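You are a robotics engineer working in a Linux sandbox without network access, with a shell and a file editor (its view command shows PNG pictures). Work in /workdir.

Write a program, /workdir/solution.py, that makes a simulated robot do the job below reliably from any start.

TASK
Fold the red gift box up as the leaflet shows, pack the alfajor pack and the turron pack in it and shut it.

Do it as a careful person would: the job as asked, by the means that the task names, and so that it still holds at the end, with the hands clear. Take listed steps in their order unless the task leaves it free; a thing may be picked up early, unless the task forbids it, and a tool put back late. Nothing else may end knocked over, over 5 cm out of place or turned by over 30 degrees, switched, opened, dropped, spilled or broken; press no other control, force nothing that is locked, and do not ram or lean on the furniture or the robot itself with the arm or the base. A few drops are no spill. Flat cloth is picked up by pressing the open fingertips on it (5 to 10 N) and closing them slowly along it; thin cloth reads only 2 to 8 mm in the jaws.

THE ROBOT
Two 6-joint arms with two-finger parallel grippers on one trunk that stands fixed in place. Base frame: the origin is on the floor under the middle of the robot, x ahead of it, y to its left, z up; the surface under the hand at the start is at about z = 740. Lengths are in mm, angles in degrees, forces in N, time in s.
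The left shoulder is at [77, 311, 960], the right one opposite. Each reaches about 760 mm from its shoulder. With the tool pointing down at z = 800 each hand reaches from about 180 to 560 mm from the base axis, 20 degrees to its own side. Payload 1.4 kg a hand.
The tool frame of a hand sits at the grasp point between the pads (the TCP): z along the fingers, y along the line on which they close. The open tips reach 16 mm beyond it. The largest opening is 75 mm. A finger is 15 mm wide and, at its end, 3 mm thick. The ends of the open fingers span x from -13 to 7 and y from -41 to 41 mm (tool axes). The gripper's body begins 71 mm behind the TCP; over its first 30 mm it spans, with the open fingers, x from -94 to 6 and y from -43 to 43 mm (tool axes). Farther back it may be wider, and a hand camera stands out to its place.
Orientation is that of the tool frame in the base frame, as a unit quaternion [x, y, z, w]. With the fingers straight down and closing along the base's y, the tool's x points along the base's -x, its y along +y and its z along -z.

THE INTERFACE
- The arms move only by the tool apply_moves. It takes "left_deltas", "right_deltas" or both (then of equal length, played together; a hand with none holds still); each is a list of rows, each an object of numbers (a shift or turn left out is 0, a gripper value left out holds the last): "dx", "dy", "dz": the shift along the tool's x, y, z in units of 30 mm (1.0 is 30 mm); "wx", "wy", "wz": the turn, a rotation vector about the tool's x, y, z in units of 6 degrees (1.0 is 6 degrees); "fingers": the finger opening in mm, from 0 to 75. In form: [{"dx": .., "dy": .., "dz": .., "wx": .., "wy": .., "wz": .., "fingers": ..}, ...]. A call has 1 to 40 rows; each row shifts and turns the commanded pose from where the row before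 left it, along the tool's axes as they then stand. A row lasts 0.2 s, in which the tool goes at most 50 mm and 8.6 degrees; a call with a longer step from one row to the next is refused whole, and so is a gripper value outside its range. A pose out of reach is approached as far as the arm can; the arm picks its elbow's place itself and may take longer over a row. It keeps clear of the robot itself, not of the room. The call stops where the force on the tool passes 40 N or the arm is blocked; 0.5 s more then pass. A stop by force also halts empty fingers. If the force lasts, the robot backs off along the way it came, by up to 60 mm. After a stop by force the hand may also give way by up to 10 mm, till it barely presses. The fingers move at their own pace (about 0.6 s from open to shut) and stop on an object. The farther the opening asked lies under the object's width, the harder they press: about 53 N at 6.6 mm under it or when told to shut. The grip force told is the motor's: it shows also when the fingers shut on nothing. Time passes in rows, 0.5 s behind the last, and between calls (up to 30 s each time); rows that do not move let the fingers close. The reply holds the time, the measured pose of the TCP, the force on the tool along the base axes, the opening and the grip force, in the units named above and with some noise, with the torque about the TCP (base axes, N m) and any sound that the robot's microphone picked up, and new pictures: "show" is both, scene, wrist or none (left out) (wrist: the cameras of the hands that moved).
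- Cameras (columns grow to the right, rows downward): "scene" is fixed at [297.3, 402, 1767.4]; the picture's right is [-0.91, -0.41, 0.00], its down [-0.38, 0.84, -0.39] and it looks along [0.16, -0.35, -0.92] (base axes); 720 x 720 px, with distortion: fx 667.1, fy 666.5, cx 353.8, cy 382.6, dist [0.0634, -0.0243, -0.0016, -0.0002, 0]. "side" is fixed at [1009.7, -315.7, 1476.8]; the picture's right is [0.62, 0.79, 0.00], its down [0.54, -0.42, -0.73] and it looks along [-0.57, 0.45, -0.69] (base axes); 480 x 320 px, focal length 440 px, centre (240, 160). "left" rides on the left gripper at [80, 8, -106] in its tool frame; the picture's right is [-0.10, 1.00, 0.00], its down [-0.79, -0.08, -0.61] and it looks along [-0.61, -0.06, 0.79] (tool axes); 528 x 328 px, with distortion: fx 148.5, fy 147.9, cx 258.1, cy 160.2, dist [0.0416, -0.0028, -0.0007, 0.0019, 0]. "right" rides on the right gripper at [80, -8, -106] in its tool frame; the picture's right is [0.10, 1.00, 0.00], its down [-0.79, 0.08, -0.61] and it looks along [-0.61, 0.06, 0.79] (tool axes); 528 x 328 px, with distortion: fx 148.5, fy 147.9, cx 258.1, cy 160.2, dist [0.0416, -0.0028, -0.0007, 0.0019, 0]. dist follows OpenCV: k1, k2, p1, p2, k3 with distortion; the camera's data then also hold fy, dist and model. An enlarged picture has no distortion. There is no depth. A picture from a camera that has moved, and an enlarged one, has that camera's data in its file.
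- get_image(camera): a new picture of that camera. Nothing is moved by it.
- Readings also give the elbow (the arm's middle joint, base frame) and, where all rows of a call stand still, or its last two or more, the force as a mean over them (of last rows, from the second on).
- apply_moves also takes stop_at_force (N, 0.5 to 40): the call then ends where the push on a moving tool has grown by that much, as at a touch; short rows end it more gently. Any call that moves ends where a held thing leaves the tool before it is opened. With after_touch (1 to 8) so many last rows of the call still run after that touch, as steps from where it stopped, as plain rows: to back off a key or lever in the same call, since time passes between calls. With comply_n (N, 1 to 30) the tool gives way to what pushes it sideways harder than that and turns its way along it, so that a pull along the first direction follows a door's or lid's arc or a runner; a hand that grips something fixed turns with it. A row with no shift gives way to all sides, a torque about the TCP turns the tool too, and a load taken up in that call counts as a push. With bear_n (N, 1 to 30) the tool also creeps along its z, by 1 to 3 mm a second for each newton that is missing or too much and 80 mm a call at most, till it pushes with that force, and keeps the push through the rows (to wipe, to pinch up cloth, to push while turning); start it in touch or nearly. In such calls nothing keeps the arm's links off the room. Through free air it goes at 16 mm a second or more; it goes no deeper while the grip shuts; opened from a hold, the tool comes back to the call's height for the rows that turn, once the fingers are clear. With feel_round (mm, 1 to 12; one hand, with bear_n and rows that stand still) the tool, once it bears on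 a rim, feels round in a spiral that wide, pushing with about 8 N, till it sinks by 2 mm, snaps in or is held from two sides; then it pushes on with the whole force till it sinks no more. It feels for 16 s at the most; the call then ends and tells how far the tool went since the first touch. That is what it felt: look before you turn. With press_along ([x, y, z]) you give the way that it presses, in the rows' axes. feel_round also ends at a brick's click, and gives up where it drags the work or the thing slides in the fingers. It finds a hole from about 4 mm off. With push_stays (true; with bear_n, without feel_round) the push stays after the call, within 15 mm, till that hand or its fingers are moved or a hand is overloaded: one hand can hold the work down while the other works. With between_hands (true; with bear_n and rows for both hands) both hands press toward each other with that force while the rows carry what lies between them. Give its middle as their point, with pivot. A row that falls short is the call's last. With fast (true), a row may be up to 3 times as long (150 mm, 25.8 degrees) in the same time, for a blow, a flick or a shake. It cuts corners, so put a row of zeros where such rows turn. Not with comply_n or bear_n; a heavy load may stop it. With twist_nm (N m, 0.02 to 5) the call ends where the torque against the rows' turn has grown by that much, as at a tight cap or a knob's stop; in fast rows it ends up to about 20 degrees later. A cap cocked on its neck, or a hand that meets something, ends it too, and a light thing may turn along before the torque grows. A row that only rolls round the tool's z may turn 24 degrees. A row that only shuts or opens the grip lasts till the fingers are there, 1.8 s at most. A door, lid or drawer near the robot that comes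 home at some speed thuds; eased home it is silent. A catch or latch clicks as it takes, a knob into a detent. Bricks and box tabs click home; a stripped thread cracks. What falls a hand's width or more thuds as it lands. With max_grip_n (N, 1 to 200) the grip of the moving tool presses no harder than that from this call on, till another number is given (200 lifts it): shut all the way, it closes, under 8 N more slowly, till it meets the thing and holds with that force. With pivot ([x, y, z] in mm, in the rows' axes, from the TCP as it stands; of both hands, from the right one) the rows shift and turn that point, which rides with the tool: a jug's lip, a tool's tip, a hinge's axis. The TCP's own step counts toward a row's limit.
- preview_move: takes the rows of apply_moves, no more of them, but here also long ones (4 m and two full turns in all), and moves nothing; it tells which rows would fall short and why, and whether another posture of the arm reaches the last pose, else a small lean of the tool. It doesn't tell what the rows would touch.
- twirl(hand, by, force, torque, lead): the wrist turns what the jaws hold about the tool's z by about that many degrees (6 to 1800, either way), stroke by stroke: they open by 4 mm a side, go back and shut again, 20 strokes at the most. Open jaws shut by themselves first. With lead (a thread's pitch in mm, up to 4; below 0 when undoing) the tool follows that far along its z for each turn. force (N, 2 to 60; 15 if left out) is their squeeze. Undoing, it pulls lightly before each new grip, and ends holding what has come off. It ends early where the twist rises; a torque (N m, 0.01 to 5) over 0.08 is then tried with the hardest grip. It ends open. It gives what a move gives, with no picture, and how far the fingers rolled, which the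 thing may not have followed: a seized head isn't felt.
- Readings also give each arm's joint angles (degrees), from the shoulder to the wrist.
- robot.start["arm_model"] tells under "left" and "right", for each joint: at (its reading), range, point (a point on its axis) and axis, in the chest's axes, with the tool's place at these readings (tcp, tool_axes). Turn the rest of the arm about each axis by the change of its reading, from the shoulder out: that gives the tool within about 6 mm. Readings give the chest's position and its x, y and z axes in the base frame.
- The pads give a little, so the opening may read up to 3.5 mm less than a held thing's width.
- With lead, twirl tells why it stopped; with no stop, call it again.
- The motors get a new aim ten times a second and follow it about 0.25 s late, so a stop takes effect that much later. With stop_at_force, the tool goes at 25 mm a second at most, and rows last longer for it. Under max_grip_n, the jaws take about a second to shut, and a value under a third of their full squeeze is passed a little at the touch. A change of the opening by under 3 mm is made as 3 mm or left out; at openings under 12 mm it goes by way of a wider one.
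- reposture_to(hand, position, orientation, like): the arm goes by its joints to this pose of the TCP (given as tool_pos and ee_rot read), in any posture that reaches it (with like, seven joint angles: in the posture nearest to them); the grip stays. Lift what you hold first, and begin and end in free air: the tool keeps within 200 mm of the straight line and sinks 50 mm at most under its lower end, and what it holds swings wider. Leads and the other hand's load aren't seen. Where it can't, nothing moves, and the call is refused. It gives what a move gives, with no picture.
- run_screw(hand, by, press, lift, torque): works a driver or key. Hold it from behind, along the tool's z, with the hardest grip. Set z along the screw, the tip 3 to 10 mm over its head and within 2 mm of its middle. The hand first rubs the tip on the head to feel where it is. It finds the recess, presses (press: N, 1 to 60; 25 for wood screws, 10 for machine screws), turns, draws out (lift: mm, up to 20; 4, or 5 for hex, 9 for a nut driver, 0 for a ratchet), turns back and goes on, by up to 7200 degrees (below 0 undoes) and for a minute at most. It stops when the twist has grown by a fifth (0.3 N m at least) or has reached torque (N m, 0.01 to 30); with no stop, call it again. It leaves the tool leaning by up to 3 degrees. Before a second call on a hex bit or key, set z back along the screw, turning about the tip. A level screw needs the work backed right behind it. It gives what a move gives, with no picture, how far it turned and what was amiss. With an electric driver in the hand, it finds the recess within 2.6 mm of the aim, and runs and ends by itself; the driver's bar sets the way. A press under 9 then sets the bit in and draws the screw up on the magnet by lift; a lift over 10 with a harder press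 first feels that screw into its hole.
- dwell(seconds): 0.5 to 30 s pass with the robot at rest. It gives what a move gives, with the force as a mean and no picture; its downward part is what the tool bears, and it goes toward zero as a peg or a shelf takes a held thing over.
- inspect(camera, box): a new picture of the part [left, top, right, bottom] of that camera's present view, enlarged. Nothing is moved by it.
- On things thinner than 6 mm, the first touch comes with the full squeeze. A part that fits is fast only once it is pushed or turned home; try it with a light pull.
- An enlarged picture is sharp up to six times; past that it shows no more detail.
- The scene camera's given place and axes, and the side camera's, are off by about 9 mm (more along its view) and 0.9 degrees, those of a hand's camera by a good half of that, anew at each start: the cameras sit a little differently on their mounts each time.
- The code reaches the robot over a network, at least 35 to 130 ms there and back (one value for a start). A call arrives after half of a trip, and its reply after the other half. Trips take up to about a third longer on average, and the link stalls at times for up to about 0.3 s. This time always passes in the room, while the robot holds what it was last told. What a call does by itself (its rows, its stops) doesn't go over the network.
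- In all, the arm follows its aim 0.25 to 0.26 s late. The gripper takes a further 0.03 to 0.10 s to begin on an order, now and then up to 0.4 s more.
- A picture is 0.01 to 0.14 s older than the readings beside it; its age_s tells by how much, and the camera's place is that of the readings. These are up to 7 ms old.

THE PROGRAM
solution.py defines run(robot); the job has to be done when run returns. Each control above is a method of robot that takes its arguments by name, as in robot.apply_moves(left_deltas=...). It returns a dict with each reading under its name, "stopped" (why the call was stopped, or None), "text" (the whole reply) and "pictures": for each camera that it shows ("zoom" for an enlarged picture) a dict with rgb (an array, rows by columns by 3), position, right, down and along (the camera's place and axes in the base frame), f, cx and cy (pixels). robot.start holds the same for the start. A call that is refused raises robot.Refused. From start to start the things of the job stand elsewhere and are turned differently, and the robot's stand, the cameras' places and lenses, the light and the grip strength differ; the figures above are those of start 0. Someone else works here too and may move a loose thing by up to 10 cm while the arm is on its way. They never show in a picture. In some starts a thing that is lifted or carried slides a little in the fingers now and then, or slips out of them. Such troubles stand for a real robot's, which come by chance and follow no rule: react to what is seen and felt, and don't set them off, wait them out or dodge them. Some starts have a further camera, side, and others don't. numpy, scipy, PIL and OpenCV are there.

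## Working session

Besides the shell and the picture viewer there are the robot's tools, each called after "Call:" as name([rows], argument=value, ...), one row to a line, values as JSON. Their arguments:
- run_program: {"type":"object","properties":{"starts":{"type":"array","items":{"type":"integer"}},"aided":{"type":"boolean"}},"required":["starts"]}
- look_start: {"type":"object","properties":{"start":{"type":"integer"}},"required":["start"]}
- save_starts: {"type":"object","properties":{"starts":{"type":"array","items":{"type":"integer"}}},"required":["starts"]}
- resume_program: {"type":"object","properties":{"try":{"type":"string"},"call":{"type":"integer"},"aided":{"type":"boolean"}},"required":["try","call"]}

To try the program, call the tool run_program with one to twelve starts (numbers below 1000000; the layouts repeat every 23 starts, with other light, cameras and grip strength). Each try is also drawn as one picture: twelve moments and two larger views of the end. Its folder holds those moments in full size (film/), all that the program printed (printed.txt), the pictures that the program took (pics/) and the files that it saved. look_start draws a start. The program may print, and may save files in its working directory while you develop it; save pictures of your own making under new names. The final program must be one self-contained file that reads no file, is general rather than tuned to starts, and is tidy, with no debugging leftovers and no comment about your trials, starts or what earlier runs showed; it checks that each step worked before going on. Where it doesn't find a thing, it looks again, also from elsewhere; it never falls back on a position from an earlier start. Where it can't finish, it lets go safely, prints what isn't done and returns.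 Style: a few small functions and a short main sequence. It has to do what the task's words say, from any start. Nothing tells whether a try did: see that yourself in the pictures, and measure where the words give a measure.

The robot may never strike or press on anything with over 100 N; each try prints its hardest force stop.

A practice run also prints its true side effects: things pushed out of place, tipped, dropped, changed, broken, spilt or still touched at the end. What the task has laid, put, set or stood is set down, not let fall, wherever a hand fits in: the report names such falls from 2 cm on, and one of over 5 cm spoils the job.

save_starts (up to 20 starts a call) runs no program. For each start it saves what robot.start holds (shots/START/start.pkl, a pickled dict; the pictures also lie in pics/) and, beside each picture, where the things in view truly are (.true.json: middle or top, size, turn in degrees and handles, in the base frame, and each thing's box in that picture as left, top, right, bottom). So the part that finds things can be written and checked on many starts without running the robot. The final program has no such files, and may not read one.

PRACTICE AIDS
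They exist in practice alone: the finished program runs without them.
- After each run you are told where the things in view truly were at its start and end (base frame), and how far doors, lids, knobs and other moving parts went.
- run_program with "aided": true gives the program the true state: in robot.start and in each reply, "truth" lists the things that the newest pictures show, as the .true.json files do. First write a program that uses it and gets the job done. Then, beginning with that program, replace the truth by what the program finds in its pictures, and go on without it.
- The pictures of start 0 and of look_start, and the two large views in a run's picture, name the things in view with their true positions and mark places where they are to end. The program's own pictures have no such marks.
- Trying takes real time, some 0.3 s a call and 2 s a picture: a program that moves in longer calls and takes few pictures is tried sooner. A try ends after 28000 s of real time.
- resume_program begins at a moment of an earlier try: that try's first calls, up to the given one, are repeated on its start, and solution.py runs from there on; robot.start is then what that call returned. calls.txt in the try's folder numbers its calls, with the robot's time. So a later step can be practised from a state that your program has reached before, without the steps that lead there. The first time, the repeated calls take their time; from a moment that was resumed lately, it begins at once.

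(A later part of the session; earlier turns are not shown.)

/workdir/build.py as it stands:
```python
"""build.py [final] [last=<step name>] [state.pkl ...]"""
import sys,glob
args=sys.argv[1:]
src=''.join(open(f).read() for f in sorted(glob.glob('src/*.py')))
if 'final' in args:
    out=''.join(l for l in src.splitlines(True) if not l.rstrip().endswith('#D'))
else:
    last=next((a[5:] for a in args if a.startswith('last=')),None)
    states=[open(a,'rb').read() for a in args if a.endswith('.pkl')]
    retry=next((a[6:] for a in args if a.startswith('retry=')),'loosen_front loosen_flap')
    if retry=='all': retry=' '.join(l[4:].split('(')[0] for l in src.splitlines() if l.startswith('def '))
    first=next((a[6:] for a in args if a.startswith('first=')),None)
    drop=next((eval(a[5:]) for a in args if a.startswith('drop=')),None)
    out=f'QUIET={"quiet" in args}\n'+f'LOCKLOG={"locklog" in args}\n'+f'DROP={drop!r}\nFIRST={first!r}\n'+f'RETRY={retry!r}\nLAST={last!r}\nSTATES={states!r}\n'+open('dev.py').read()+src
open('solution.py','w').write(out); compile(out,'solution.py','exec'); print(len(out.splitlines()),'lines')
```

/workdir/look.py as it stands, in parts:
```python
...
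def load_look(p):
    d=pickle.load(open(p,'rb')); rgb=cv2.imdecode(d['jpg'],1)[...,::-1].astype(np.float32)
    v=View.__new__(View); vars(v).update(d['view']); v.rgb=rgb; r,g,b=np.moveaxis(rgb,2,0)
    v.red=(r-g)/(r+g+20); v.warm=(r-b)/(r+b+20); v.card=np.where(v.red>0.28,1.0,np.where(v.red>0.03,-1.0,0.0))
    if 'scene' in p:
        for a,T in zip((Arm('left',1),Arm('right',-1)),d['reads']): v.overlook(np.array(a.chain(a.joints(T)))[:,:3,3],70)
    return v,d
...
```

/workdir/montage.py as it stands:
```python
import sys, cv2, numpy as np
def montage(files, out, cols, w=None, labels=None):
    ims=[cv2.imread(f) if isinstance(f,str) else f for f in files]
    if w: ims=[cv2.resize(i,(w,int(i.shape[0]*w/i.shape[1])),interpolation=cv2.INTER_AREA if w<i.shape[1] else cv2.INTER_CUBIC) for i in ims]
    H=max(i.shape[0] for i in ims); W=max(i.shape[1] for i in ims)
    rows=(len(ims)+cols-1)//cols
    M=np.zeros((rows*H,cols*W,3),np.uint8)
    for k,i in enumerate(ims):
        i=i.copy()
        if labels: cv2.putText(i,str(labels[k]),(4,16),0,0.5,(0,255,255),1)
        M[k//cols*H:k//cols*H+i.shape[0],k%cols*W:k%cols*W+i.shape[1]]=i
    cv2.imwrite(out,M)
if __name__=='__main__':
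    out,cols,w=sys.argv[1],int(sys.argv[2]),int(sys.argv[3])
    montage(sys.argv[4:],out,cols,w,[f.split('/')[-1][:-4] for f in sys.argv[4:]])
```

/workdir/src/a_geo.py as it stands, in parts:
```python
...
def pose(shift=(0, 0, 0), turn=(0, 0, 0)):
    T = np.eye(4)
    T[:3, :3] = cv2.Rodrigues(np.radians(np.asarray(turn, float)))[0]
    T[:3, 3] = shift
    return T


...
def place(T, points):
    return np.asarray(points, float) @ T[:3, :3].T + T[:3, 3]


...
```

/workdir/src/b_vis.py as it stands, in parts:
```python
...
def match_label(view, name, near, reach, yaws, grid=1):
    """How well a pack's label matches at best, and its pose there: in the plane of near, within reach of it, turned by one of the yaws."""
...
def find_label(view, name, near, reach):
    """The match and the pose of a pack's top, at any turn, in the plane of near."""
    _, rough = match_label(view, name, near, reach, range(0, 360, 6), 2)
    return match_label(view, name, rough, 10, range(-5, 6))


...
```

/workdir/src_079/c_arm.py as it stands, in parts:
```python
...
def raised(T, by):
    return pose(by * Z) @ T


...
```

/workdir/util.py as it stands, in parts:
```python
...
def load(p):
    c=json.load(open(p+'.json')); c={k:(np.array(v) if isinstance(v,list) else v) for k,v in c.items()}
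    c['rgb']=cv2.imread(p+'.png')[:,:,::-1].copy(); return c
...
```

```bash
cd /workdir; ls
```

```text
build.py
cal0.pkl
cal13.pkl
cal18.pkl
calibcases.pkl
clear_rows.pkl
clr.py
dev.py
ears.py
ed.py
ends.py
ends.sh
err.py
exp.py
fake.py
final_079.py
fitclear.py
fitclear2.py
fitk.py
kin.py
lab.py
labelcases.pkl
labelcases2.pkl
labelref.pkl
layouts.pkl
lg.sh
lib0.py
lk.sh
load.py
look.py
montage.py
offs.py
ov.sh
packs.pkl
pics
pin.py
pv.py
runs
shots
sides.py
solution.py
src
src_050
src_053
src_055
src_056
src_058
src_058b
src_059
src_072
src_073
src_075
src_079
start0
t.py
t1.py
t10.py
t11.py
t12.py
t13.py
t14.py
t15.py
t16.py
t17.py
t18.py
t19.py
t2.py
t20.py
t21.py
t22.py
t23.py
t24.py
t25.py
t26.py
t27.py
t28.py
t29.py
t3.py
t30.py
t31.py
t32.py
t33.py
t34.py
t35.py
t36.py
t37.py
t38.py
t39.py
t4.py
t40.py
t41.py
t42.py
t43.py
t5.py
t50.py
t51.py
t52.py
t53.py
t54.py
t6.py
t60.py
t61.py
t62.py
t63.py
t64.py
t7.py
t70.py
t71.py
t72.py
t73.py
t74.py
t75.py
t76.py
t77.py
t78.py
t79.py
t8.py
t80.py
t81.py
t82.py
t83.py
t84.py
t85.py
t9.py
unused.py
util.py
v
vis.py
x_pinch.py
zooms.py
```

```bash
cd /workdir && sed -n 195,275p src/b_vis.py; cat src/z_main.py; ls runs | tail -15; ls runs/080_start233 | head -40
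```

```text
    label = np.full((192, 420, 3), ground, np.float32)
    for letter, begin, end in zip(name, cuts, cuts[1:]):
        glyph = cv2.putText(np.zeros((90, 90), np.uint8), letter, (6, 78), cv2.FONT_HERSHEY_TRIPLEX, 3, 1, 5)
        x, y, width, height = cv2.boundingRect(glyph)
        (left, low), (right, high) = pixel(begin + 0.3, foot), pixel(end - 0.3, 19)
        label[low:high, left:right][cv2.resize(glyph[y + height:y:-1, x:x + width], (right - left, high - low)) > 0] = ink
    for a, b, colour in bars:
        cv2.rectangle(label, pixel(*a), pixel(*b), colour, -1)
    for ring in rings:
        cv2.circle(label, pixel(*ring), 37, (205, 198, 197), -1)
        cv2.circle(label, pixel(*ring), 37, (165, 110, 60), 7)
    return cv2.resize(label, (105, 48), interpolation=cv2.INTER_AREA)


MID_TABLE = pose((450, -100, TABLE + 28))
SEEN = 0.57  # the least match of a label that is really there
LABELS = {
    "alfajor": draw_label((200, 187, 165), (105, 70, 40), "ALFAJORES", (-46, -34, -24, -15, -4.5, 3, 15, 27.5, 37.5, 46), 7.5,
                          [((27, -16), (38, -9), (160, 138, 115)), ((42, -18), (47, -11), (160, 138, 115))], [(x, -9.5) for x in (-36.3, -14, 8.5)]),
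    "turron": draw_label((85, 35, 105), (205, 180, 165), "TURRON", np.linspace(-47.5, 46.5, 7), 5,
                         [((26, -17.4), (47.5, -11.4), (140, 105, 135)), ((-47, -19.9), (19.7, -0.4), (195, 155, 105))]),
}


def detail(image, grid):
    """The print in an image with this many millimetres to the pixel, rid of shadows and glare."""
    image = np.log(image.clip(0) + 30)
    lines = cv2.GaussianBlur(image, (0, 0), 1.2 / grid) - cv2.GaussianBlur(image, (0, 0), 7 / grid)
    return lines / np.sqrt(cv2.GaussianBlur((lines ** 2).mean(2), (0, 0), 5 / grid) + 0.05 ** 2)[..., None]


def match_label(view, name, near, reach, yaws, grid=1):
    """How well a pack's label matches at best, and its pose there: in the plane of near, within reach of it, turned by one of the yaws."""
    margin = slice(4 // grid, -4 // grid)
    label = detail(cv2.resize(cv2.GaussianBlur(LABELS[name], (0, 0), 1), None, fx=1 / grid, fy=1 / grid), grid)[margin, margin]
    steps = np.arange(-reach - 60, reach + 60.1, grid)
    pixels = np.float32(view.project(place(near, np.stack(np.meshgrid(steps, steps, [0]), -1)[:, :, 0])))
    flat = cv2.remap(view.rgb, pixels, None, cv2.INTER_LINEAR)
    flat = detail(flat + np.float32(np.random.default_rng(0).normal(0, 2, flat.shape)), grid)  # the noise keeps blank places from matching
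    middle, best = (len(steps) - 1) / 2, (-1, near)
    for yaw in yaws:
        turned = cv2.warpAffine(flat, cv2.getRotationMatrix2D((middle, middle), yaw, 1), flat.shape[:2], borderMode=cv2.BORDER_REFLECT)
        _, score, _, corner = cv2.minMaxLoc(cv2.matchTemplate(turned, label, cv2.TM_CCOEFF_NORMED))
        if score > best[0]:
            shift = grid * (corner + (np.array(label.shape[1::-1]) - 1) / 2 - middle)
            best = (score, near @ pose(turn=yaw * Z) @ pose((*shift, 0)))
    return best


def find_label(view, name, near, reach):
    """The match and the pose of a pack's top, at any turn, in the plane of near."""
    _, rough = match_label(view, name, near, reach, range(0, 360, 6), 2)
    return match_label(view, name, rough, 10, range(-5, 6))


def settle_label(view, name, near, reach):
    """The same from close by, where it shows if the pack lies higher, lower or aslant."""
    score, top = max((find_label(view, name, near @ pose(turn=roll * X), reach) for roll in (0, -24, 24)), key=itemgetter(0))
    while True:
        ray = top[:3, 3] - view.pose[:3, 3]
        others = [pose(rise * ray / ray[2]) @ top for rise in (-8, -4, 4, 8)] + [top @ pose(turn=by * axis) for by in (-8, 8) for axis in (X, Y)]
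        better, other = max((match_label(view, name, near, 0, range(-4, 5, 2)) for near in others), key=itemgetter(0))
        if better < score + 0.015:
            return score, top
        score, top = match_label(view, name, other, 0, range(-2, 3))


# ---------------------------------------------------------------- the job

def clear_hands(job):
    """Open the hands, draw them back along their fingers and park them, as far as each of these can be done."""
    rig = job.rig
    with suppress(*rig.troubles):
        rig.move({arm: [Goal(arm.true(), min(75, arm.opening + 15))] for arm in rig.arms}, holding=False, max_grip_n=200)
    for arm in rig.arms:
        with suppress(*rig.troubles):
            rig.move({arm: within_reach(arm, [[Goal(arm.true() @ pose(-back * Z))] for back in (60, 30, 0)], 1)}, holding=False)
        with suppress(*rig.troubles):
            park(job, arm)


def attempt(job, action, tries=4):
    """Do a step, and begin it anew if it goes wrong. Returns what went wrong last, if it never worked."""
    for again in range(tries):
        try:
            if again and job.box is not None:
                locate(job, [], job.loose)
            return action(job)
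        except job.rig.troubles as trouble:
            dev.log("FAILED", action.__name__, trouble)  #D
            reason = str(trouble)
            if action.__name__ not in dev.retry: return reason  #D
            clear_hands(job)
    return reason


def run(robot):
    robot = dev.wrap(robot)  #D
    job = Job(robot)
    steps = [("finding the box", survey),
             ("calibrating the arms", learn_arms),
             ("loosening the front wall", loosen_front),
             ("loosening the tuck flap", loosen_flap),
             ("raising the back wall", raise_back_wall),
             ("raising the front wall", raise_front_wall),
             ("folding the left ears", fold_left_ears),
             ("folding the right ears", fold_right_ears),
             ("closing the right side", close_right_side),
             ("closing the left side", close_left_side),
             ("packing the alfajor", pack_alfajor),
             ("packing the turron", pack_turron),
             ("folding the tuck flap", fold_flap),
             ("folding the wings", fold_wings),
             ("leading the wings in", lead_wings_in),
             ("shutting the lid", shut_lid)]
    steps = dev.begin(job, [(f.__name__, f) for _, f in steps])  #D
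    for done, (name, action) in enumerate(steps):
        dev.save(name, job)  #D
        trouble = attempt(job, action)
        if trouble:
            print(f"Stopped while {name}: {trouble}. Not done: {', '.join(name for name, _ in steps[done:])}.")
            return
    dev.save("end", job)  #D
079_start229
079_start230
079_start231
080_start232
080_start233
080_start234
080_start235
080_start236
080_start237
080_start238
080_start239
080_start240
080_start241
080_start242
080_start243
calls.txt
film
film.png
log.txt
look_026_scene.pkl
look_049_scene.pkl
look_050_scene.pkl
look_052_scene.pkl
look_063_scene.pkl
look_065_scene.pkl
look_072_scene.pkl
look_074_scene.pkl
look_081_scene.pkl
look_083_scene.pkl
look_090_scene.pkl
look_093_scene.pkl
look_095_left.pkl
look_104_scene.pkl
look_106_left.pkl
look_115_scene.pkl
look_129_scene.pkl
look_132_scene.pkl
look_140_scene.pkl
look_143_scene.pkl
look_146_scene.pkl
look_148_left.pkl
look_155_scene.pkl
look_157_left.pkl
look_170_scene.pkl
look_172_left.pkl
look_174_scene.pkl
look_176_scene.pkl
look_178_right.pkl
look_191_scene.pkl
look_193_right.pkl
look_196_scene.pkl
look_202_scene.pkl
look_204_left.pkl
look_210_scene.pkl
look_212_right.pkl
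```

```bash
cd /workdir && cat t85.py; cat dev.py | head -120; cat load.py
```

```text
import re,glob,numpy as np
np.set_printoptions(precision=1,suppress=True,linewidth=200)
R=[]
for d in sorted(glob.glob('runs/07[234]*')):
    L=open(d+'/log.txt').read()
    if 'before fold_flap' not in L: continue
    for a,b in (('pack_alfajor','pack_turron'),('pack_turron','fold_flap')):
        S=L[L.index('before '+a):L.index('before '+b)]
        x,y,a=map(float,re.findall(r'scene fit \[ *([\d.]+) +([-\d.]+) *\] ([-\d.]+)',S)[-1])
        t=[np.array(m[1].split(),float) for m in re.finditer(r'R tip \[(.*?)\].* w 4[5-9]',S)][-1]
        a=np.radians(a); R.append((round(-(t[0]-x)*np.sin(a)+(t[1]-y)*np.cos(a)+2,1),round(t[2]-748.5,1),d[5:]))
R.sort(); print([(float(a),float(b),c) for a,b,c in R[:6]]); print(np.percentile([r[0] for r in R],(5,25,50,75,95)), np.percentile([r[1] for r in R],(0,5,25,50,75,95,100)))
# dev-only helper, pasted in front of the program by build.py
import json as _json, pickle as _pickle, time as _time, numpy as _np
_np.set_printoptions(precision=1,suppress=True,linewidth=220)
def short(k): return k.replace(' wall','').replace('wall ','').replace('left ','L').replace('right ','R').replace('front ear','Fe').replace('back ear','Be').replace('lid wing','wing').replace('tuck ','')
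class Dev:
    def __init__(s):
        s.f=open('log.txt','w'); s.calls=0; s.truth={}; s.clock=0; s.n=0; s.retry=RETRY; s.left={}; s.step=''
    def log(s,*a): print(f'[{s.calls} {s.clock:.0f}s]',*a,file=s.f,flush=True)
    def wrap(s,robot):
        class W:
            start=robot.start; Refused=robot.Refused
            def __getattr__(w,n):
                def f(**kw):
                    cut=s.cut(kw) if DROP and n=='apply_moves' else None
                    r=getattr(robot,n)(**kw)
                    if cut: r=dict(r,stopped=f'stopped in row {cut}: the held thing left the tool (FORCED)'); s.log('!! forced drop',s.step,cut)
                    pass; s.calls+=1; s.clock=r.get('clock',s.clock)
                    for t in r.get('truth') or []: s.truth[t['name'].replace('red gift box ','')]=dict(t,call=s.calls)
                    for l in r['text'].split('\n'):
                        if any(k in l for k in('short','stopped','sound','click','heard','thud')): s.log('!!',l[:230])
                    return r
                return f
        return W()
    def cut(s,kw):
        if not s.step.startswith('pack') or 'right_deltas' not in kw: return
        rows=kw['right_deltas']
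        if s.step not in s.left: s.left[s.step]=int(_np.random.default_rng(int(s.clock*1000)).integers(*DROP))
        import inspect
        if s.left[s.step]<0 or inspect.stack()[3].function!='put_pack' or 'max_grip_n' in kw: return
        k=s.left[s.step]; s.left[s.step]-=len(rows)
        if k<len(rows):
            kw['right_deltas']=rows[:k+1]+[dict(rows[min(k+1,len(rows)-1)],fingers=56.),dict(dx=0,fingers=56.)]; return k+1
    def moved(s,rig,paths,reply):
        for arm in paths:
            T=arm.true(force=arm.force); g=paths[arm][-1].pose
            s.log('   ',arm.name[0].upper(),'tip',place(T,(1,0,16)),'off',place(T,(1,0,16))-place(g,(1,0,16)),'F',arm.force,'w',arm.opening,'g',round(reply[arm.name+'_grasp_force']))
    def saw(s,reply):
        T={k:t for k,t in s.truth.items() if t['call']==s.calls}
        if T and any(abs(t.get('now',0))>0.9 for t in T.values()):
            b=T.get('red gift box')
            s.log('    truth',(b['centre'],b['yaw'],b['tilt']) if b else '',' '.join(f"{short(k)}={t['now']:.0f}" for k,t in sorted(T.items()) if abs(t.get('now',0))>1.9))
    def packs(s):
        for k,t in s.truth.items():
            if ('alfajor' in k or 'turron' in k or 'board' in k) and t['call']==s.calls: s.log('    truth',k,t.get('centre') or t.get('top'),t.get('yaw'),t.get('tilt'))
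    def keep(s,job,cam,v,free):
        d={k:x for k,x in vars(v).items() if k not in('rgb','red','warm','card')}
        _pickle.dump(dict(view=d,jpg=cv2.imencode('.jpg',v.rgb[...,::-1].astype('uint8'),[cv2.IMWRITE_JPEG_QUALITY,97,cv2.IMWRITE_JPEG_SAMPLING_FACTOR,0x111111])[1],box=job.box,angles=job.angles,free=list(free),reads=[a.read for a in job.rig.arms],tools=[a.true() for a in job.rig.arms],truth=s.truth,step=s.step),open(f'look_{s.calls:03d}_{cam}.pkl','wb'))
    def keep_pack(s,job,v,name,top):
        s.keep(job,'pack',v,[name,top]); s.packs()
    def lock(s,rig,arm):
        if not LOCKLOG: return
        t={x['name'].replace('red gift box ',''):x.get('now') for x in rig.robot.get_image(camera='left').get('truth') or []}
        o,tp,i=(t.get(arm.name+k,_np.nan) for k in(' outer wall',' wall top',' inner wall'))
        a=_np.radians(_np.cumsum([o-90,tp,i])); L=_np.array([65.1,6.8,62.9])
        s.log(f"      lock {o} {tp} {i} u {L@_np.sin(a):.2f} z {1.5+L@_np.cos(a):.2f} walls {t.get('front wall')} {t.get('back wall')}")
        if tp>79.6: rig.clicks=max(rig.clicks,2+2*(arm is rig.left))
    def snap(s,rig,*cams):
        if QUIET: return
        for c in cams: s.saw(rig.robot.get_image(camera=c))
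    def zoom(s,rig,point,mm=160,cam='scene'):
        if QUIET or cam not in rig.robot.start['pictures'] and cam not in s.cams: return
        v=s.cams[cam]; u,w=v.project(point); h=v.focal[0]*mm/_np.linalg.norm(point-v.pose[:3,3]); H,W=v.red.shape
        s.saw(rig.robot.inspect(camera=cam,box=[int(max(0,u-h)),int(max(0,w-h)),int(min(W,u+h)),int(min(H,w+h))]))
    def save(s,name,job):
        rig=job.rig; s.step=name
        st=dict(calls=s.calls,name=name,clicks=rig.clicks,scene=rig.scene_pose,arms=[{k:v for k,v in vars(a).items()} for a in rig.arms],job={k:v for k,v in vars(job).items() if k!='rig'},
                cams={k:{a:b for a,b in vars(v).items() if a not in('rgb','red','warm','card')}|{'shape':v.red.shape} for k,v in s.cams.items()})
        _pickle.dump(st,open(f'state_{name}.pkl','wb')); s.log('=== state before',name,'call',s.calls)
    def begin(s,job,steps):
        rig=job.rig; r=rig.robot.start
        s.cams={k:View(p) for k,p in (r.get('pictures') or {}).items() if k in('scene','side')}
        first=0
        if r['clock']>1:
            key=_np.r_[r['left_tool_pos'],r['right_tool_pos']]
            st=min((_pickle.loads(b) for b in STATES),key=lambda t:_np.linalg.norm(_np.r_[t['arms'][0]['read'][:3,3],t['arms'][1]['read'][:3,3]]-key))
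            rig.scene_pose=st['scene']; rig.clicks=st.get('clicks',2*(st['name']=='close_left_side')); s.calls=st['calls']
            for a,d in zip(rig.arms,st['arms']):
                vars(a).update(d)
                if 'drops' in d: a.drop=_np.median(a.__dict__.pop('drops') or [0])
            vars(job).update(st['job']); first=[n for n,_ in steps].index(FIRST or st['name'])
            for k,d in st['cams'].items():
                v=View.__new__(View); vars(v).update(d); v.red=_np.zeros(d['shape']); s.cams[k]=v
        last=[n for n,_ in steps].index(LAST)+1 if LAST else len(steps)
        return steps[first:last]
dev=Dev()
import glob,pickle,json,time
_src=''.join(open(f).read() for f in sorted(glob.glob('/workdir/src/*.py')))
class _Dev:
    def log(s,*a): print(*a)
    def __getattr__(s,n): return lambda *a,**k: None
dev=_Dev()
exec(_src)
np.set_printoptions(precision=1,suppress=True,linewidth=220)
from montage import montage
def loadpic(p):
    c=json.load(open(p+'.json')); c['rgb']=cv2.imread(p+'.png')[:,:,::-1].copy(); return c
```

```bash
cd /workdir && export OMP_NUM_THREADS=1 && ls runs/080_*/look_*_pack.pkl | wc -l && cat look.py | head -30 && python3 - <<'E'
import pickle,glob
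f=sorted(glob.glob('runs/080_start233/look_*_pack.pkl'))
for p in f[:6]:
    d=pickle.load(open(p,'rb')); print(p,d['free'][0],d['free'][1][:3,3].round(), {k:(v.get('centre'),v.get('yaw'),v.get('tilt'),v['call']) for k,v in d['truth'].items() if 'pack' in k})
E
nproc
```

```text
70
"""look.py run call[_cam] ... : montage of kept looks with the model drawn"""
exec(open('load.py').read())
import sys
def load_look(p):
    d=pickle.load(open(p,'rb')); rgb=cv2.imdecode(d['jpg'],1)[...,::-1].astype(np.float32)
    v=View.__new__(View); vars(v).update(d['view']); v.rgb=rgb; r,g,b=np.moveaxis(rgb,2,0)
    v.red=(r-g)/(r+g+20); v.warm=(r-b)/(r+b+20); v.card=np.where(v.red>0.28,1.0,np.where(v.red>0.03,-1.0,0.0))
    if 'scene' in p:
        for a,T in zip((Arm('left',1),Arm('right',-1)),d['reads']): v.overlook(np.array(a.chain(a.joints(T)))[:,:3,3],70)
    return v,d
def draw(v,box,angles,col=(0,255,0),im=None):
    im=np.ascontiguousarray(v.rgb[...,::-1].astype(np.uint8)) if im is None else im
    for n,F in fold(box,angles).items():
        if n: cv2.polylines(im,[np.int32(v.project(place(F,np.linspace(OUTLINES[n],np.roll(OUTLINES[n],-1,0),5,axis=1).reshape(-1,3))).clip(-3000,3000))],True,col,1)
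    return im
if __name__=='__main__' and sys.argv[0].endswith('look.py'):
    ims=[]; run=None
    for a in sys.argv[1:]:
        if 'start' in a: run=a; continue
        for p in sorted(glob.glob(f'runs/{run}/look_{int(a):03d}_*.pkl')):
            v,d=load_look(p); im=draw(v,d['box'],d['angles'])
            if 'scene' in p:
                c=v.project(d['box'][:3,3]); h=int(v.focal[0]*380/np.linalg.norm(d['box'][:3,3]-v.pose[:3,3])); im=cv2.copyMakeBorder(im,500,500,500,500,0)[int(c[1])+500-h:int(c[1])+500+h,int(c[0])+500-h:int(c[0])+500+h]; im=cv2.resize(im,(528,528))
            im=cv2.copyMakeBorder(im,0,528-im.shape[0],0,0,0); cv2.putText(im,p[5:-4],(4,14),0,0.5,(255,255,0),1); ims.append(im)
    n=min(3,len(ims)); ims+=[ims[0]*0]*(-len(ims)%n)
    cv2.imwrite('/tmp/m.png',np.vstack([np.hstack(ims[i:i+n]) for i in range(0,len(ims),n)]))
runs/080_start233/look_280_pack.pkl alfajor [ 369. -145.  768.] {'alfajor pack': ([366.0, -137.0, 758.0], -51.0, 0, 280), 'turron pack': ([436.0, -81.0, 758.0], -51.0, 0, 280)}
runs/080_start233/look_296_pack.pkl alfajor [442. -75. 768.] {'alfajor pack': ([439.0, -65.0, 778.0], 2.0, 0, 296), 'turron pack': ([436.0, -80.0, 758.0], -51.0, 0, 296)}
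runs/080_start233/look_301_pack.pkl alfajor [442. -75. 768.] {'alfajor pack': ([439.0, -65.0, 778.0], 2.0, 0, 301), 'turron pack': ([436.0, -80.0, 758.0], -51.0, 0, 301)}
runs/080_start233/look_306_pack.pkl alfajor [442. -75. 768.] {'alfajor pack': ([439.0, -65.0, 778.0], 2.0, 0, 306), 'turron pack': ([436.0, -80.0, 758.0], -51.0, 0, 306)}
runs/080_start233/look_311_pack.pkl alfajor [442. -75. 768.] {'alfajor pack': ([439.0, -65.0, 778.0], 2.0, 0, 311), 'turron pack': ([436.0, -80.0, 758.0], -51.0, 0, 311)}
runs/080_start233/look_316_pack.pkl alfajor [442. -75. 768.] {'alfajor pack': ([439.0, -65.0, 778.0], 2.0, 0, 316), 'turron pack': ([436.0, -80.0, 758.0], -51.0, 0, 316)}
1
```

```bash
cd /workdir && export OMP_NUM_THREADS=1 && cat > t86.py <<'E'
exec(open('look.py').read().split("if __name__")[0])
def settle(view,name,near,reach,seeds):
    score, top = max((find_label(view, name, raised(near, rise) @ pose(turn=roll * X), reach) for rise, roll in seeds), key=itemgetter(0))
    while True:
        ray = top[:3, 3] - view.pose[:3, 3]
        others = [pose(rise * ray / ray[2]) @ top for rise in (-8, -4, 4, 8)] + [top @ pose(turn=by * axis) for by in (-8, 8) for axis in (X, Y)]
        better, other = max((match_label(view, name, near, 0, range(-4, 5, 2)) for near in others), key=itemgetter(0))
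        if better < score + 0.015:
            return score, top
        score, top = match_label(view, name, other, 0, range(-2, 3))
for p in sorted(glob.glob('runs/080_*/look_*_pack.pkl')):
    v,d=load_look(p); name,top=d['free']; t=d['truth'].get(name+' pack')
    out=[]
    for seeds in (((0,0),),((0,0),(0,-24),(0,24),(20,0))):
        t0=time.time(); s,T=settle(v,name,top,110,seeds); out.append(f"{s:.2f} {place(T,(0,0,-10))-t['centre']} {time.time()-t0:.1f}s")
    print(p[9:-9],name[:3],t['centre'][2],t['tilt'],' | '.join(out),flush=True)
E
timeout 560 python3 t86.py
```

```text
start232/look_318 alf 758.0 0 0.78 [15.1  5.2  0. ] 0.4s | 0.78 [15.1  5.2  0. ] 1.3s
start232/look_321 alf 758.0 0 0.86 [15.6  6.6  0. ] 0.4s | 0.86 [15.6  6.6  0. ] 1.4s
start232/look_325 alf 758.0 0 0.82 [13.5  8.   0. ] 0.4s | 0.82 [13.5  8.   0. ] 1.4s
start232/look_339 alf 758.0 0 0.80 [14.8  5.9  0. ] 0.5s | 0.80 [14.8  5.9  0. ] 1.4s
start232/look_353 alf 758.0 0 0.82 [14.2  6.5  0. ] 0.5s | 0.82 [14.2  6.5  0. ] 1.3s
start232/look_369 tur 758.0 0 0.77 [16.5  4.   4. ] 0.6s | 0.77 [16.5  4.   4. ] 1.5s
start232/look_385 tur 758.0 0 0.81 [14.4  7.   0. ] 0.4s | 0.81 [14.4  7.   0. ] 1.4s
start233/look_280 alf 758.0 0 0.82 [ 4.1 -5.   4. ] 0.6s | 0.82 [ 4.1 -5.   4. ] 1.6s
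start233/look_296 alf 778.0 0 0.46 [ 87.9  88.6 -20. ] 0.4s | 0.68 [11.8 -1.1  0. ] 1.3s
start233/look_301 alf 778.0 0 0.46 [ 90.6  90.  -20. ] 0.4s | 0.74 [10.8 -2.1  0. ] 1.3s
start233/look_306 alf 778.0 0 0.47 [ 70.7  80.5 -20. ] 0.5s | 0.66 [11.8 -1.1  0. ] 1.3s
start233/look_311 alf 778.0 0 0.48 [-58.4 -83.  -20. ] 0.5s | 0.78 [ 4.9 -3.1  4. ] 1.5s
start233/look_316 alf 778.0 0 0.50 [ 80.5  85.5 -20. ] 0.5s | 0.65 [13.8 -0.9  0. ] 1.4s
start233/look_321 alf 778.0 0 0.51 [-58.  -75.3 -20.9] 0.6s | 0.76 [10.8 -1.1  0. ] 1.3s
start233/look_326 alf 778.0 0 0.48 [ 65.9  76.8 -20. ] 0.4s | 0.62 [12.8 -1.   0. ] 1.4s
start233/look_339 alf 778.0 0 0.48 [ 66.7  77.3 -20. ] 0.4s | 0.57 [-15. -20.   0.] 1.4s
start233/look_344 alf 778.0 0 0.51 [-70.3 -79.6 -12. ] 0.6s | 0.70 [10.8 -1.1  0. ] 1.4s
start233/look_349 alf 778.0 0 0.46 [ 70.2  79.2 -20. ] 0.5s | 0.63 [11.8 -1.1  0. ] 1.3s
start233/look_354 alf 778.0 0 0.49 [-57.6 -81.8 -20. ] 0.4s | 0.78 [10.8 -1.1  0. ] 1.3s
start233/look_359 alf 778.0 0 0.47 [ 67.6  77.8 -20. ] 0.4s | 0.57 [-12.9 -20.8   0. ] 1.3s
start233/look_364 alf 778.0 0 0.48 [-65.9 -86.4 -20. ] 0.4s | 0.75 [10.8 -1.1  0. ] 1.3s
start233/look_369 alf 778.0 0 0.50 [ 70.5  80.5 -12. ] 0.6s | 0.66 [11.8 -1.1  0. ] 1.3s
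start233/look_382 alf 778.0 0 0.47 [ 71.1  79.7 -20. ] 0.4s | 0.59 [11.8 -1.1  0. ] 1.3s
start233/look_387 alf 778.0 0 0.49 [-58.6 -82.  -20. ] 0.4s | 0.78 [10.8 -1.1  0. ] 1.4s
start233/look_392 alf 778.0 0 0.48 [ 67.1  78.7 -20. ] 0.4s | 0.59 [-14.  -19.9   0. ] 1.3s
start233/look_397 alf 778.0 0 0.50 [-61.7 -84.6 -20. ] 0.4s | 0.73 [10.8 -1.1  0. ] 1.3s
start233/look_402 alf 778.0 0 0.50 [ 67.4  79.2 -12. ] 0.6s | 0.65 [11.8 -1.1  0. ] 1.3s
start233/look_407 alf 778.0 0 0.47 [ 90.2  90.6 -20. ] 0.4s | 0.73 [10.8 -1.1  0. ] 1.3s
start233/look_412 alf 778.0 0 0.49 [ 96.3  92.8 -19.1] 0.6s | 0.68 [11.8 -1.1  0. ] 1.3s
start234/look_261 alf 758.0 0 0.86 [5.9 1.2 0. ] 0.4s | 0.86 [5.9 1.2 0. ] 1.4s
start235/look_299 alf 758.0 0 0.83 [ 7.  -3.8  0. ] 0.4s | 0.83 [ 7.  -3.8  0. ] 1.3s
start235/look_315 alf 758.0 0 0.84 [ 6.8 -3.7  0. ] 0.4s | 0.84 [ 6.8 -3.7  0. ] 1.4s
start235/look_331 tur 758.0 0 0.83 [1.8 4.9 0. ] 0.4s | 0.83 [1.8 4.9 0. ] 1.4s
start235/look_347 tur 758.0 0 0.78 [5.2 5.5 0. ] 0.5s | 0.78 [5.2 5.5 0. ] 1.3s
start236/look_300 alf 758.0 0 0.84 [11.   0.1  0. ] 0.4s | 0.84 [11.   0.1  0. ] 1.3s
start236/look_316 alf 754.0 4 0.68 [0.4 9.  8. ] 0.6s | 0.68 [0.4 9.  8. ] 1.5s
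start236/look_342 tur 758.0 0 0.84 [10.3 -2.4  0. ] 0.4s | 0.84 [10.3 -2.4  0. ] 1.4s
start236/look_358 tur 758.0 0 0.78 [10.1 -0.3  0. ] 0.4s | 0.78 [10.1 -0.3  0. ] 1.4s
start237/look_254 alf 758.0 0 0.83 [-1.8 -4.6  4. ] 0.6s | 0.83 [-1.8 -4.6  4. ] 1.5s
start237/look_280 alf 755.0 6 0.60 [-4.5  4.4  7.1] 0.8s | 0.60 [-4.5  4.4  7.1] 1.6s
start237/look_284 alf 754.0 8 0.62 [-7.   8.   9.9] 0.4s | 0.62 [-7.   8.   9.9] 1.3s
start237/look_287 alf 754.0 8 0.53 [-9.7  3.4 10.6] 0.4s | 0.53 [-9.7  3.4 10.6] 1.3s
start237/look_292 alf 754.0 8 0.78 [2.8 2.6 0.2] 0.7s | 0.78 [2.8 2.6 0.2] 1.6s
start237/look_296 alf 755.0 12 0.61 [ 5.   3.1 -1.3] 0.7s | 0.61 [ 5.   3.1 -1.3] 1.7s
start237/look_312 tur 758.0 0 0.84 [-3.3  0.5  4. ] 0.6s | 0.84 [-3.3  0.5  4. ] 1.6s
start237/look_328 tur 755.0 6 0.76 [-3.6  4.   3.1] 0.6s | 0.76 [-3.6  4.   3.1] 1.5s
start238/look_254 alf 758.0 0 0.83 [3.3 8.6 0. ] 0.4s | 0.83 [3.3 8.6 0. ] 1.4s
start238/look_270 alf 754.0 10 0.77 [ 8.1  8.9 -3.9] 0.7s | 0.59 [20.3 29.6 -3.1] 1.4s
start238/look_273 alf 754.0 10 0.61 [ 31.2  32.  -11.3] 0.7s | 0.60 [26.9 33.2 -8. ] 1.5s
start238/look_278 alf 754.0 10 0.79 [ 3.7  8.3 -2.2] 0.5s | 0.79 [ 3.7  8.3 -2.2] 1.4s
start238/look_281 alf 754.0 10 0.76 [ 3.9  7.9 -2.1] 0.4s | 0.76 [ 3.9  7.9 -2.1] 1.2s
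start238/look_297 tur 758.0 0 0.80 [5.5 9.2 0. ] 0.4s | 0.80 [5.5 9.2 0. ] 1.2s
start238/look_313 tur 758.0 0 0.82 [4.4 6.7 0. ] 0.4s | 0.82 [4.4 6.7 0. ] 1.2s
start239/look_323 alf 758.0 0 0.84 [ 9.8 -2.  -4. ] 0.5s | 0.84 [ 9.8 -2.  -4. ] 1.4s
start240/look_255 alf 758.0 0 0.74 [ 8.8  7.8 -4. ] 0.5s | 0.74 [ 8.8  7.8 -4. ] 1.4s
start240/look_271 alf 758.0 0 0.70 [ 9.3  3.5 -4. ] 0.5s | 0.70 [ 9.3  3.5 -4. ] 1.4s
start240/look_287 tur 758.0 0 0.79 [5.1 4.8 0. ] 0.4s | 0.79 [5.1 4.8 0. ] 1.2s
start240/look_303 tur 758.0 0 0.77 [5.3 3.2 0. ] 0.4s | 0.77 [5.3 3.2 0. ] 1.2s
start241/look_308 alf 758.0 0 0.87 [-1.8  1.4  0. ] 0.4s | 0.87 [-1.8  1.4  0. ] 1.2s
start241/look_324 alf 758.0 0 0.82 [1.8 1.6 0. ] 0.4s | 0.82 [1.8 1.6 0. ] 1.2s
start241/look_340 tur 758.0 0 0.87 [-2.2  2.8  0. ] 0.4s | 0.87 [-2.2  2.8  0. ] 1.2s
start241/look_356 tur 758.0 0 0.80 [-0.  3.  0.] 0.4s | 0.80 [-0.  3.  0.] 1.2s
start242/look_278 alf 758.0 0 0.88 [0.6 2.8 0. ] 0.4s | 0.88 [0.6 2.8 0. ] 1.2s
start242/look_294 alf 758.0 0 0.85 [3.3 2.6 0. ] 0.4s | 0.85 [3.3 2.6 0. ] 1.3s
start242/look_310 tur 758.0 0 0.80 [0.  5.2 0. ] 0.4s | 0.80 [0.  5.2 0. ] 1.2s
start242/look_326 tur 758.0 0 0.80 [4.2 2.8 0. ] 0.4s | 0.80 [4.2 2.8 0. ] 1.2s
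start243/look_285 alf 758.0 0 0.81 [11.7 -3.3  0. ] 0.4s | 0.81 [11.7 -3.3  0. ] 1.2s
start243/look_301 alf 750.0 0 0.82 [14.1 -2.  -4. ] 0.7s | 0.82 [14.1 -2.  -4. ] 1.5s
start243/look_317 tur 758.0 0 0.78 [14.1 -5.8  0. ] 0.4s | 0.78 [14.1 -5.8  0. ] 1.2s
start243/look_333 tur 758.0 0 0.79 [11.9 -4.2  0. ] 0.4s | 0.79 [11.9 -4.2  0. ] 1.2s
```

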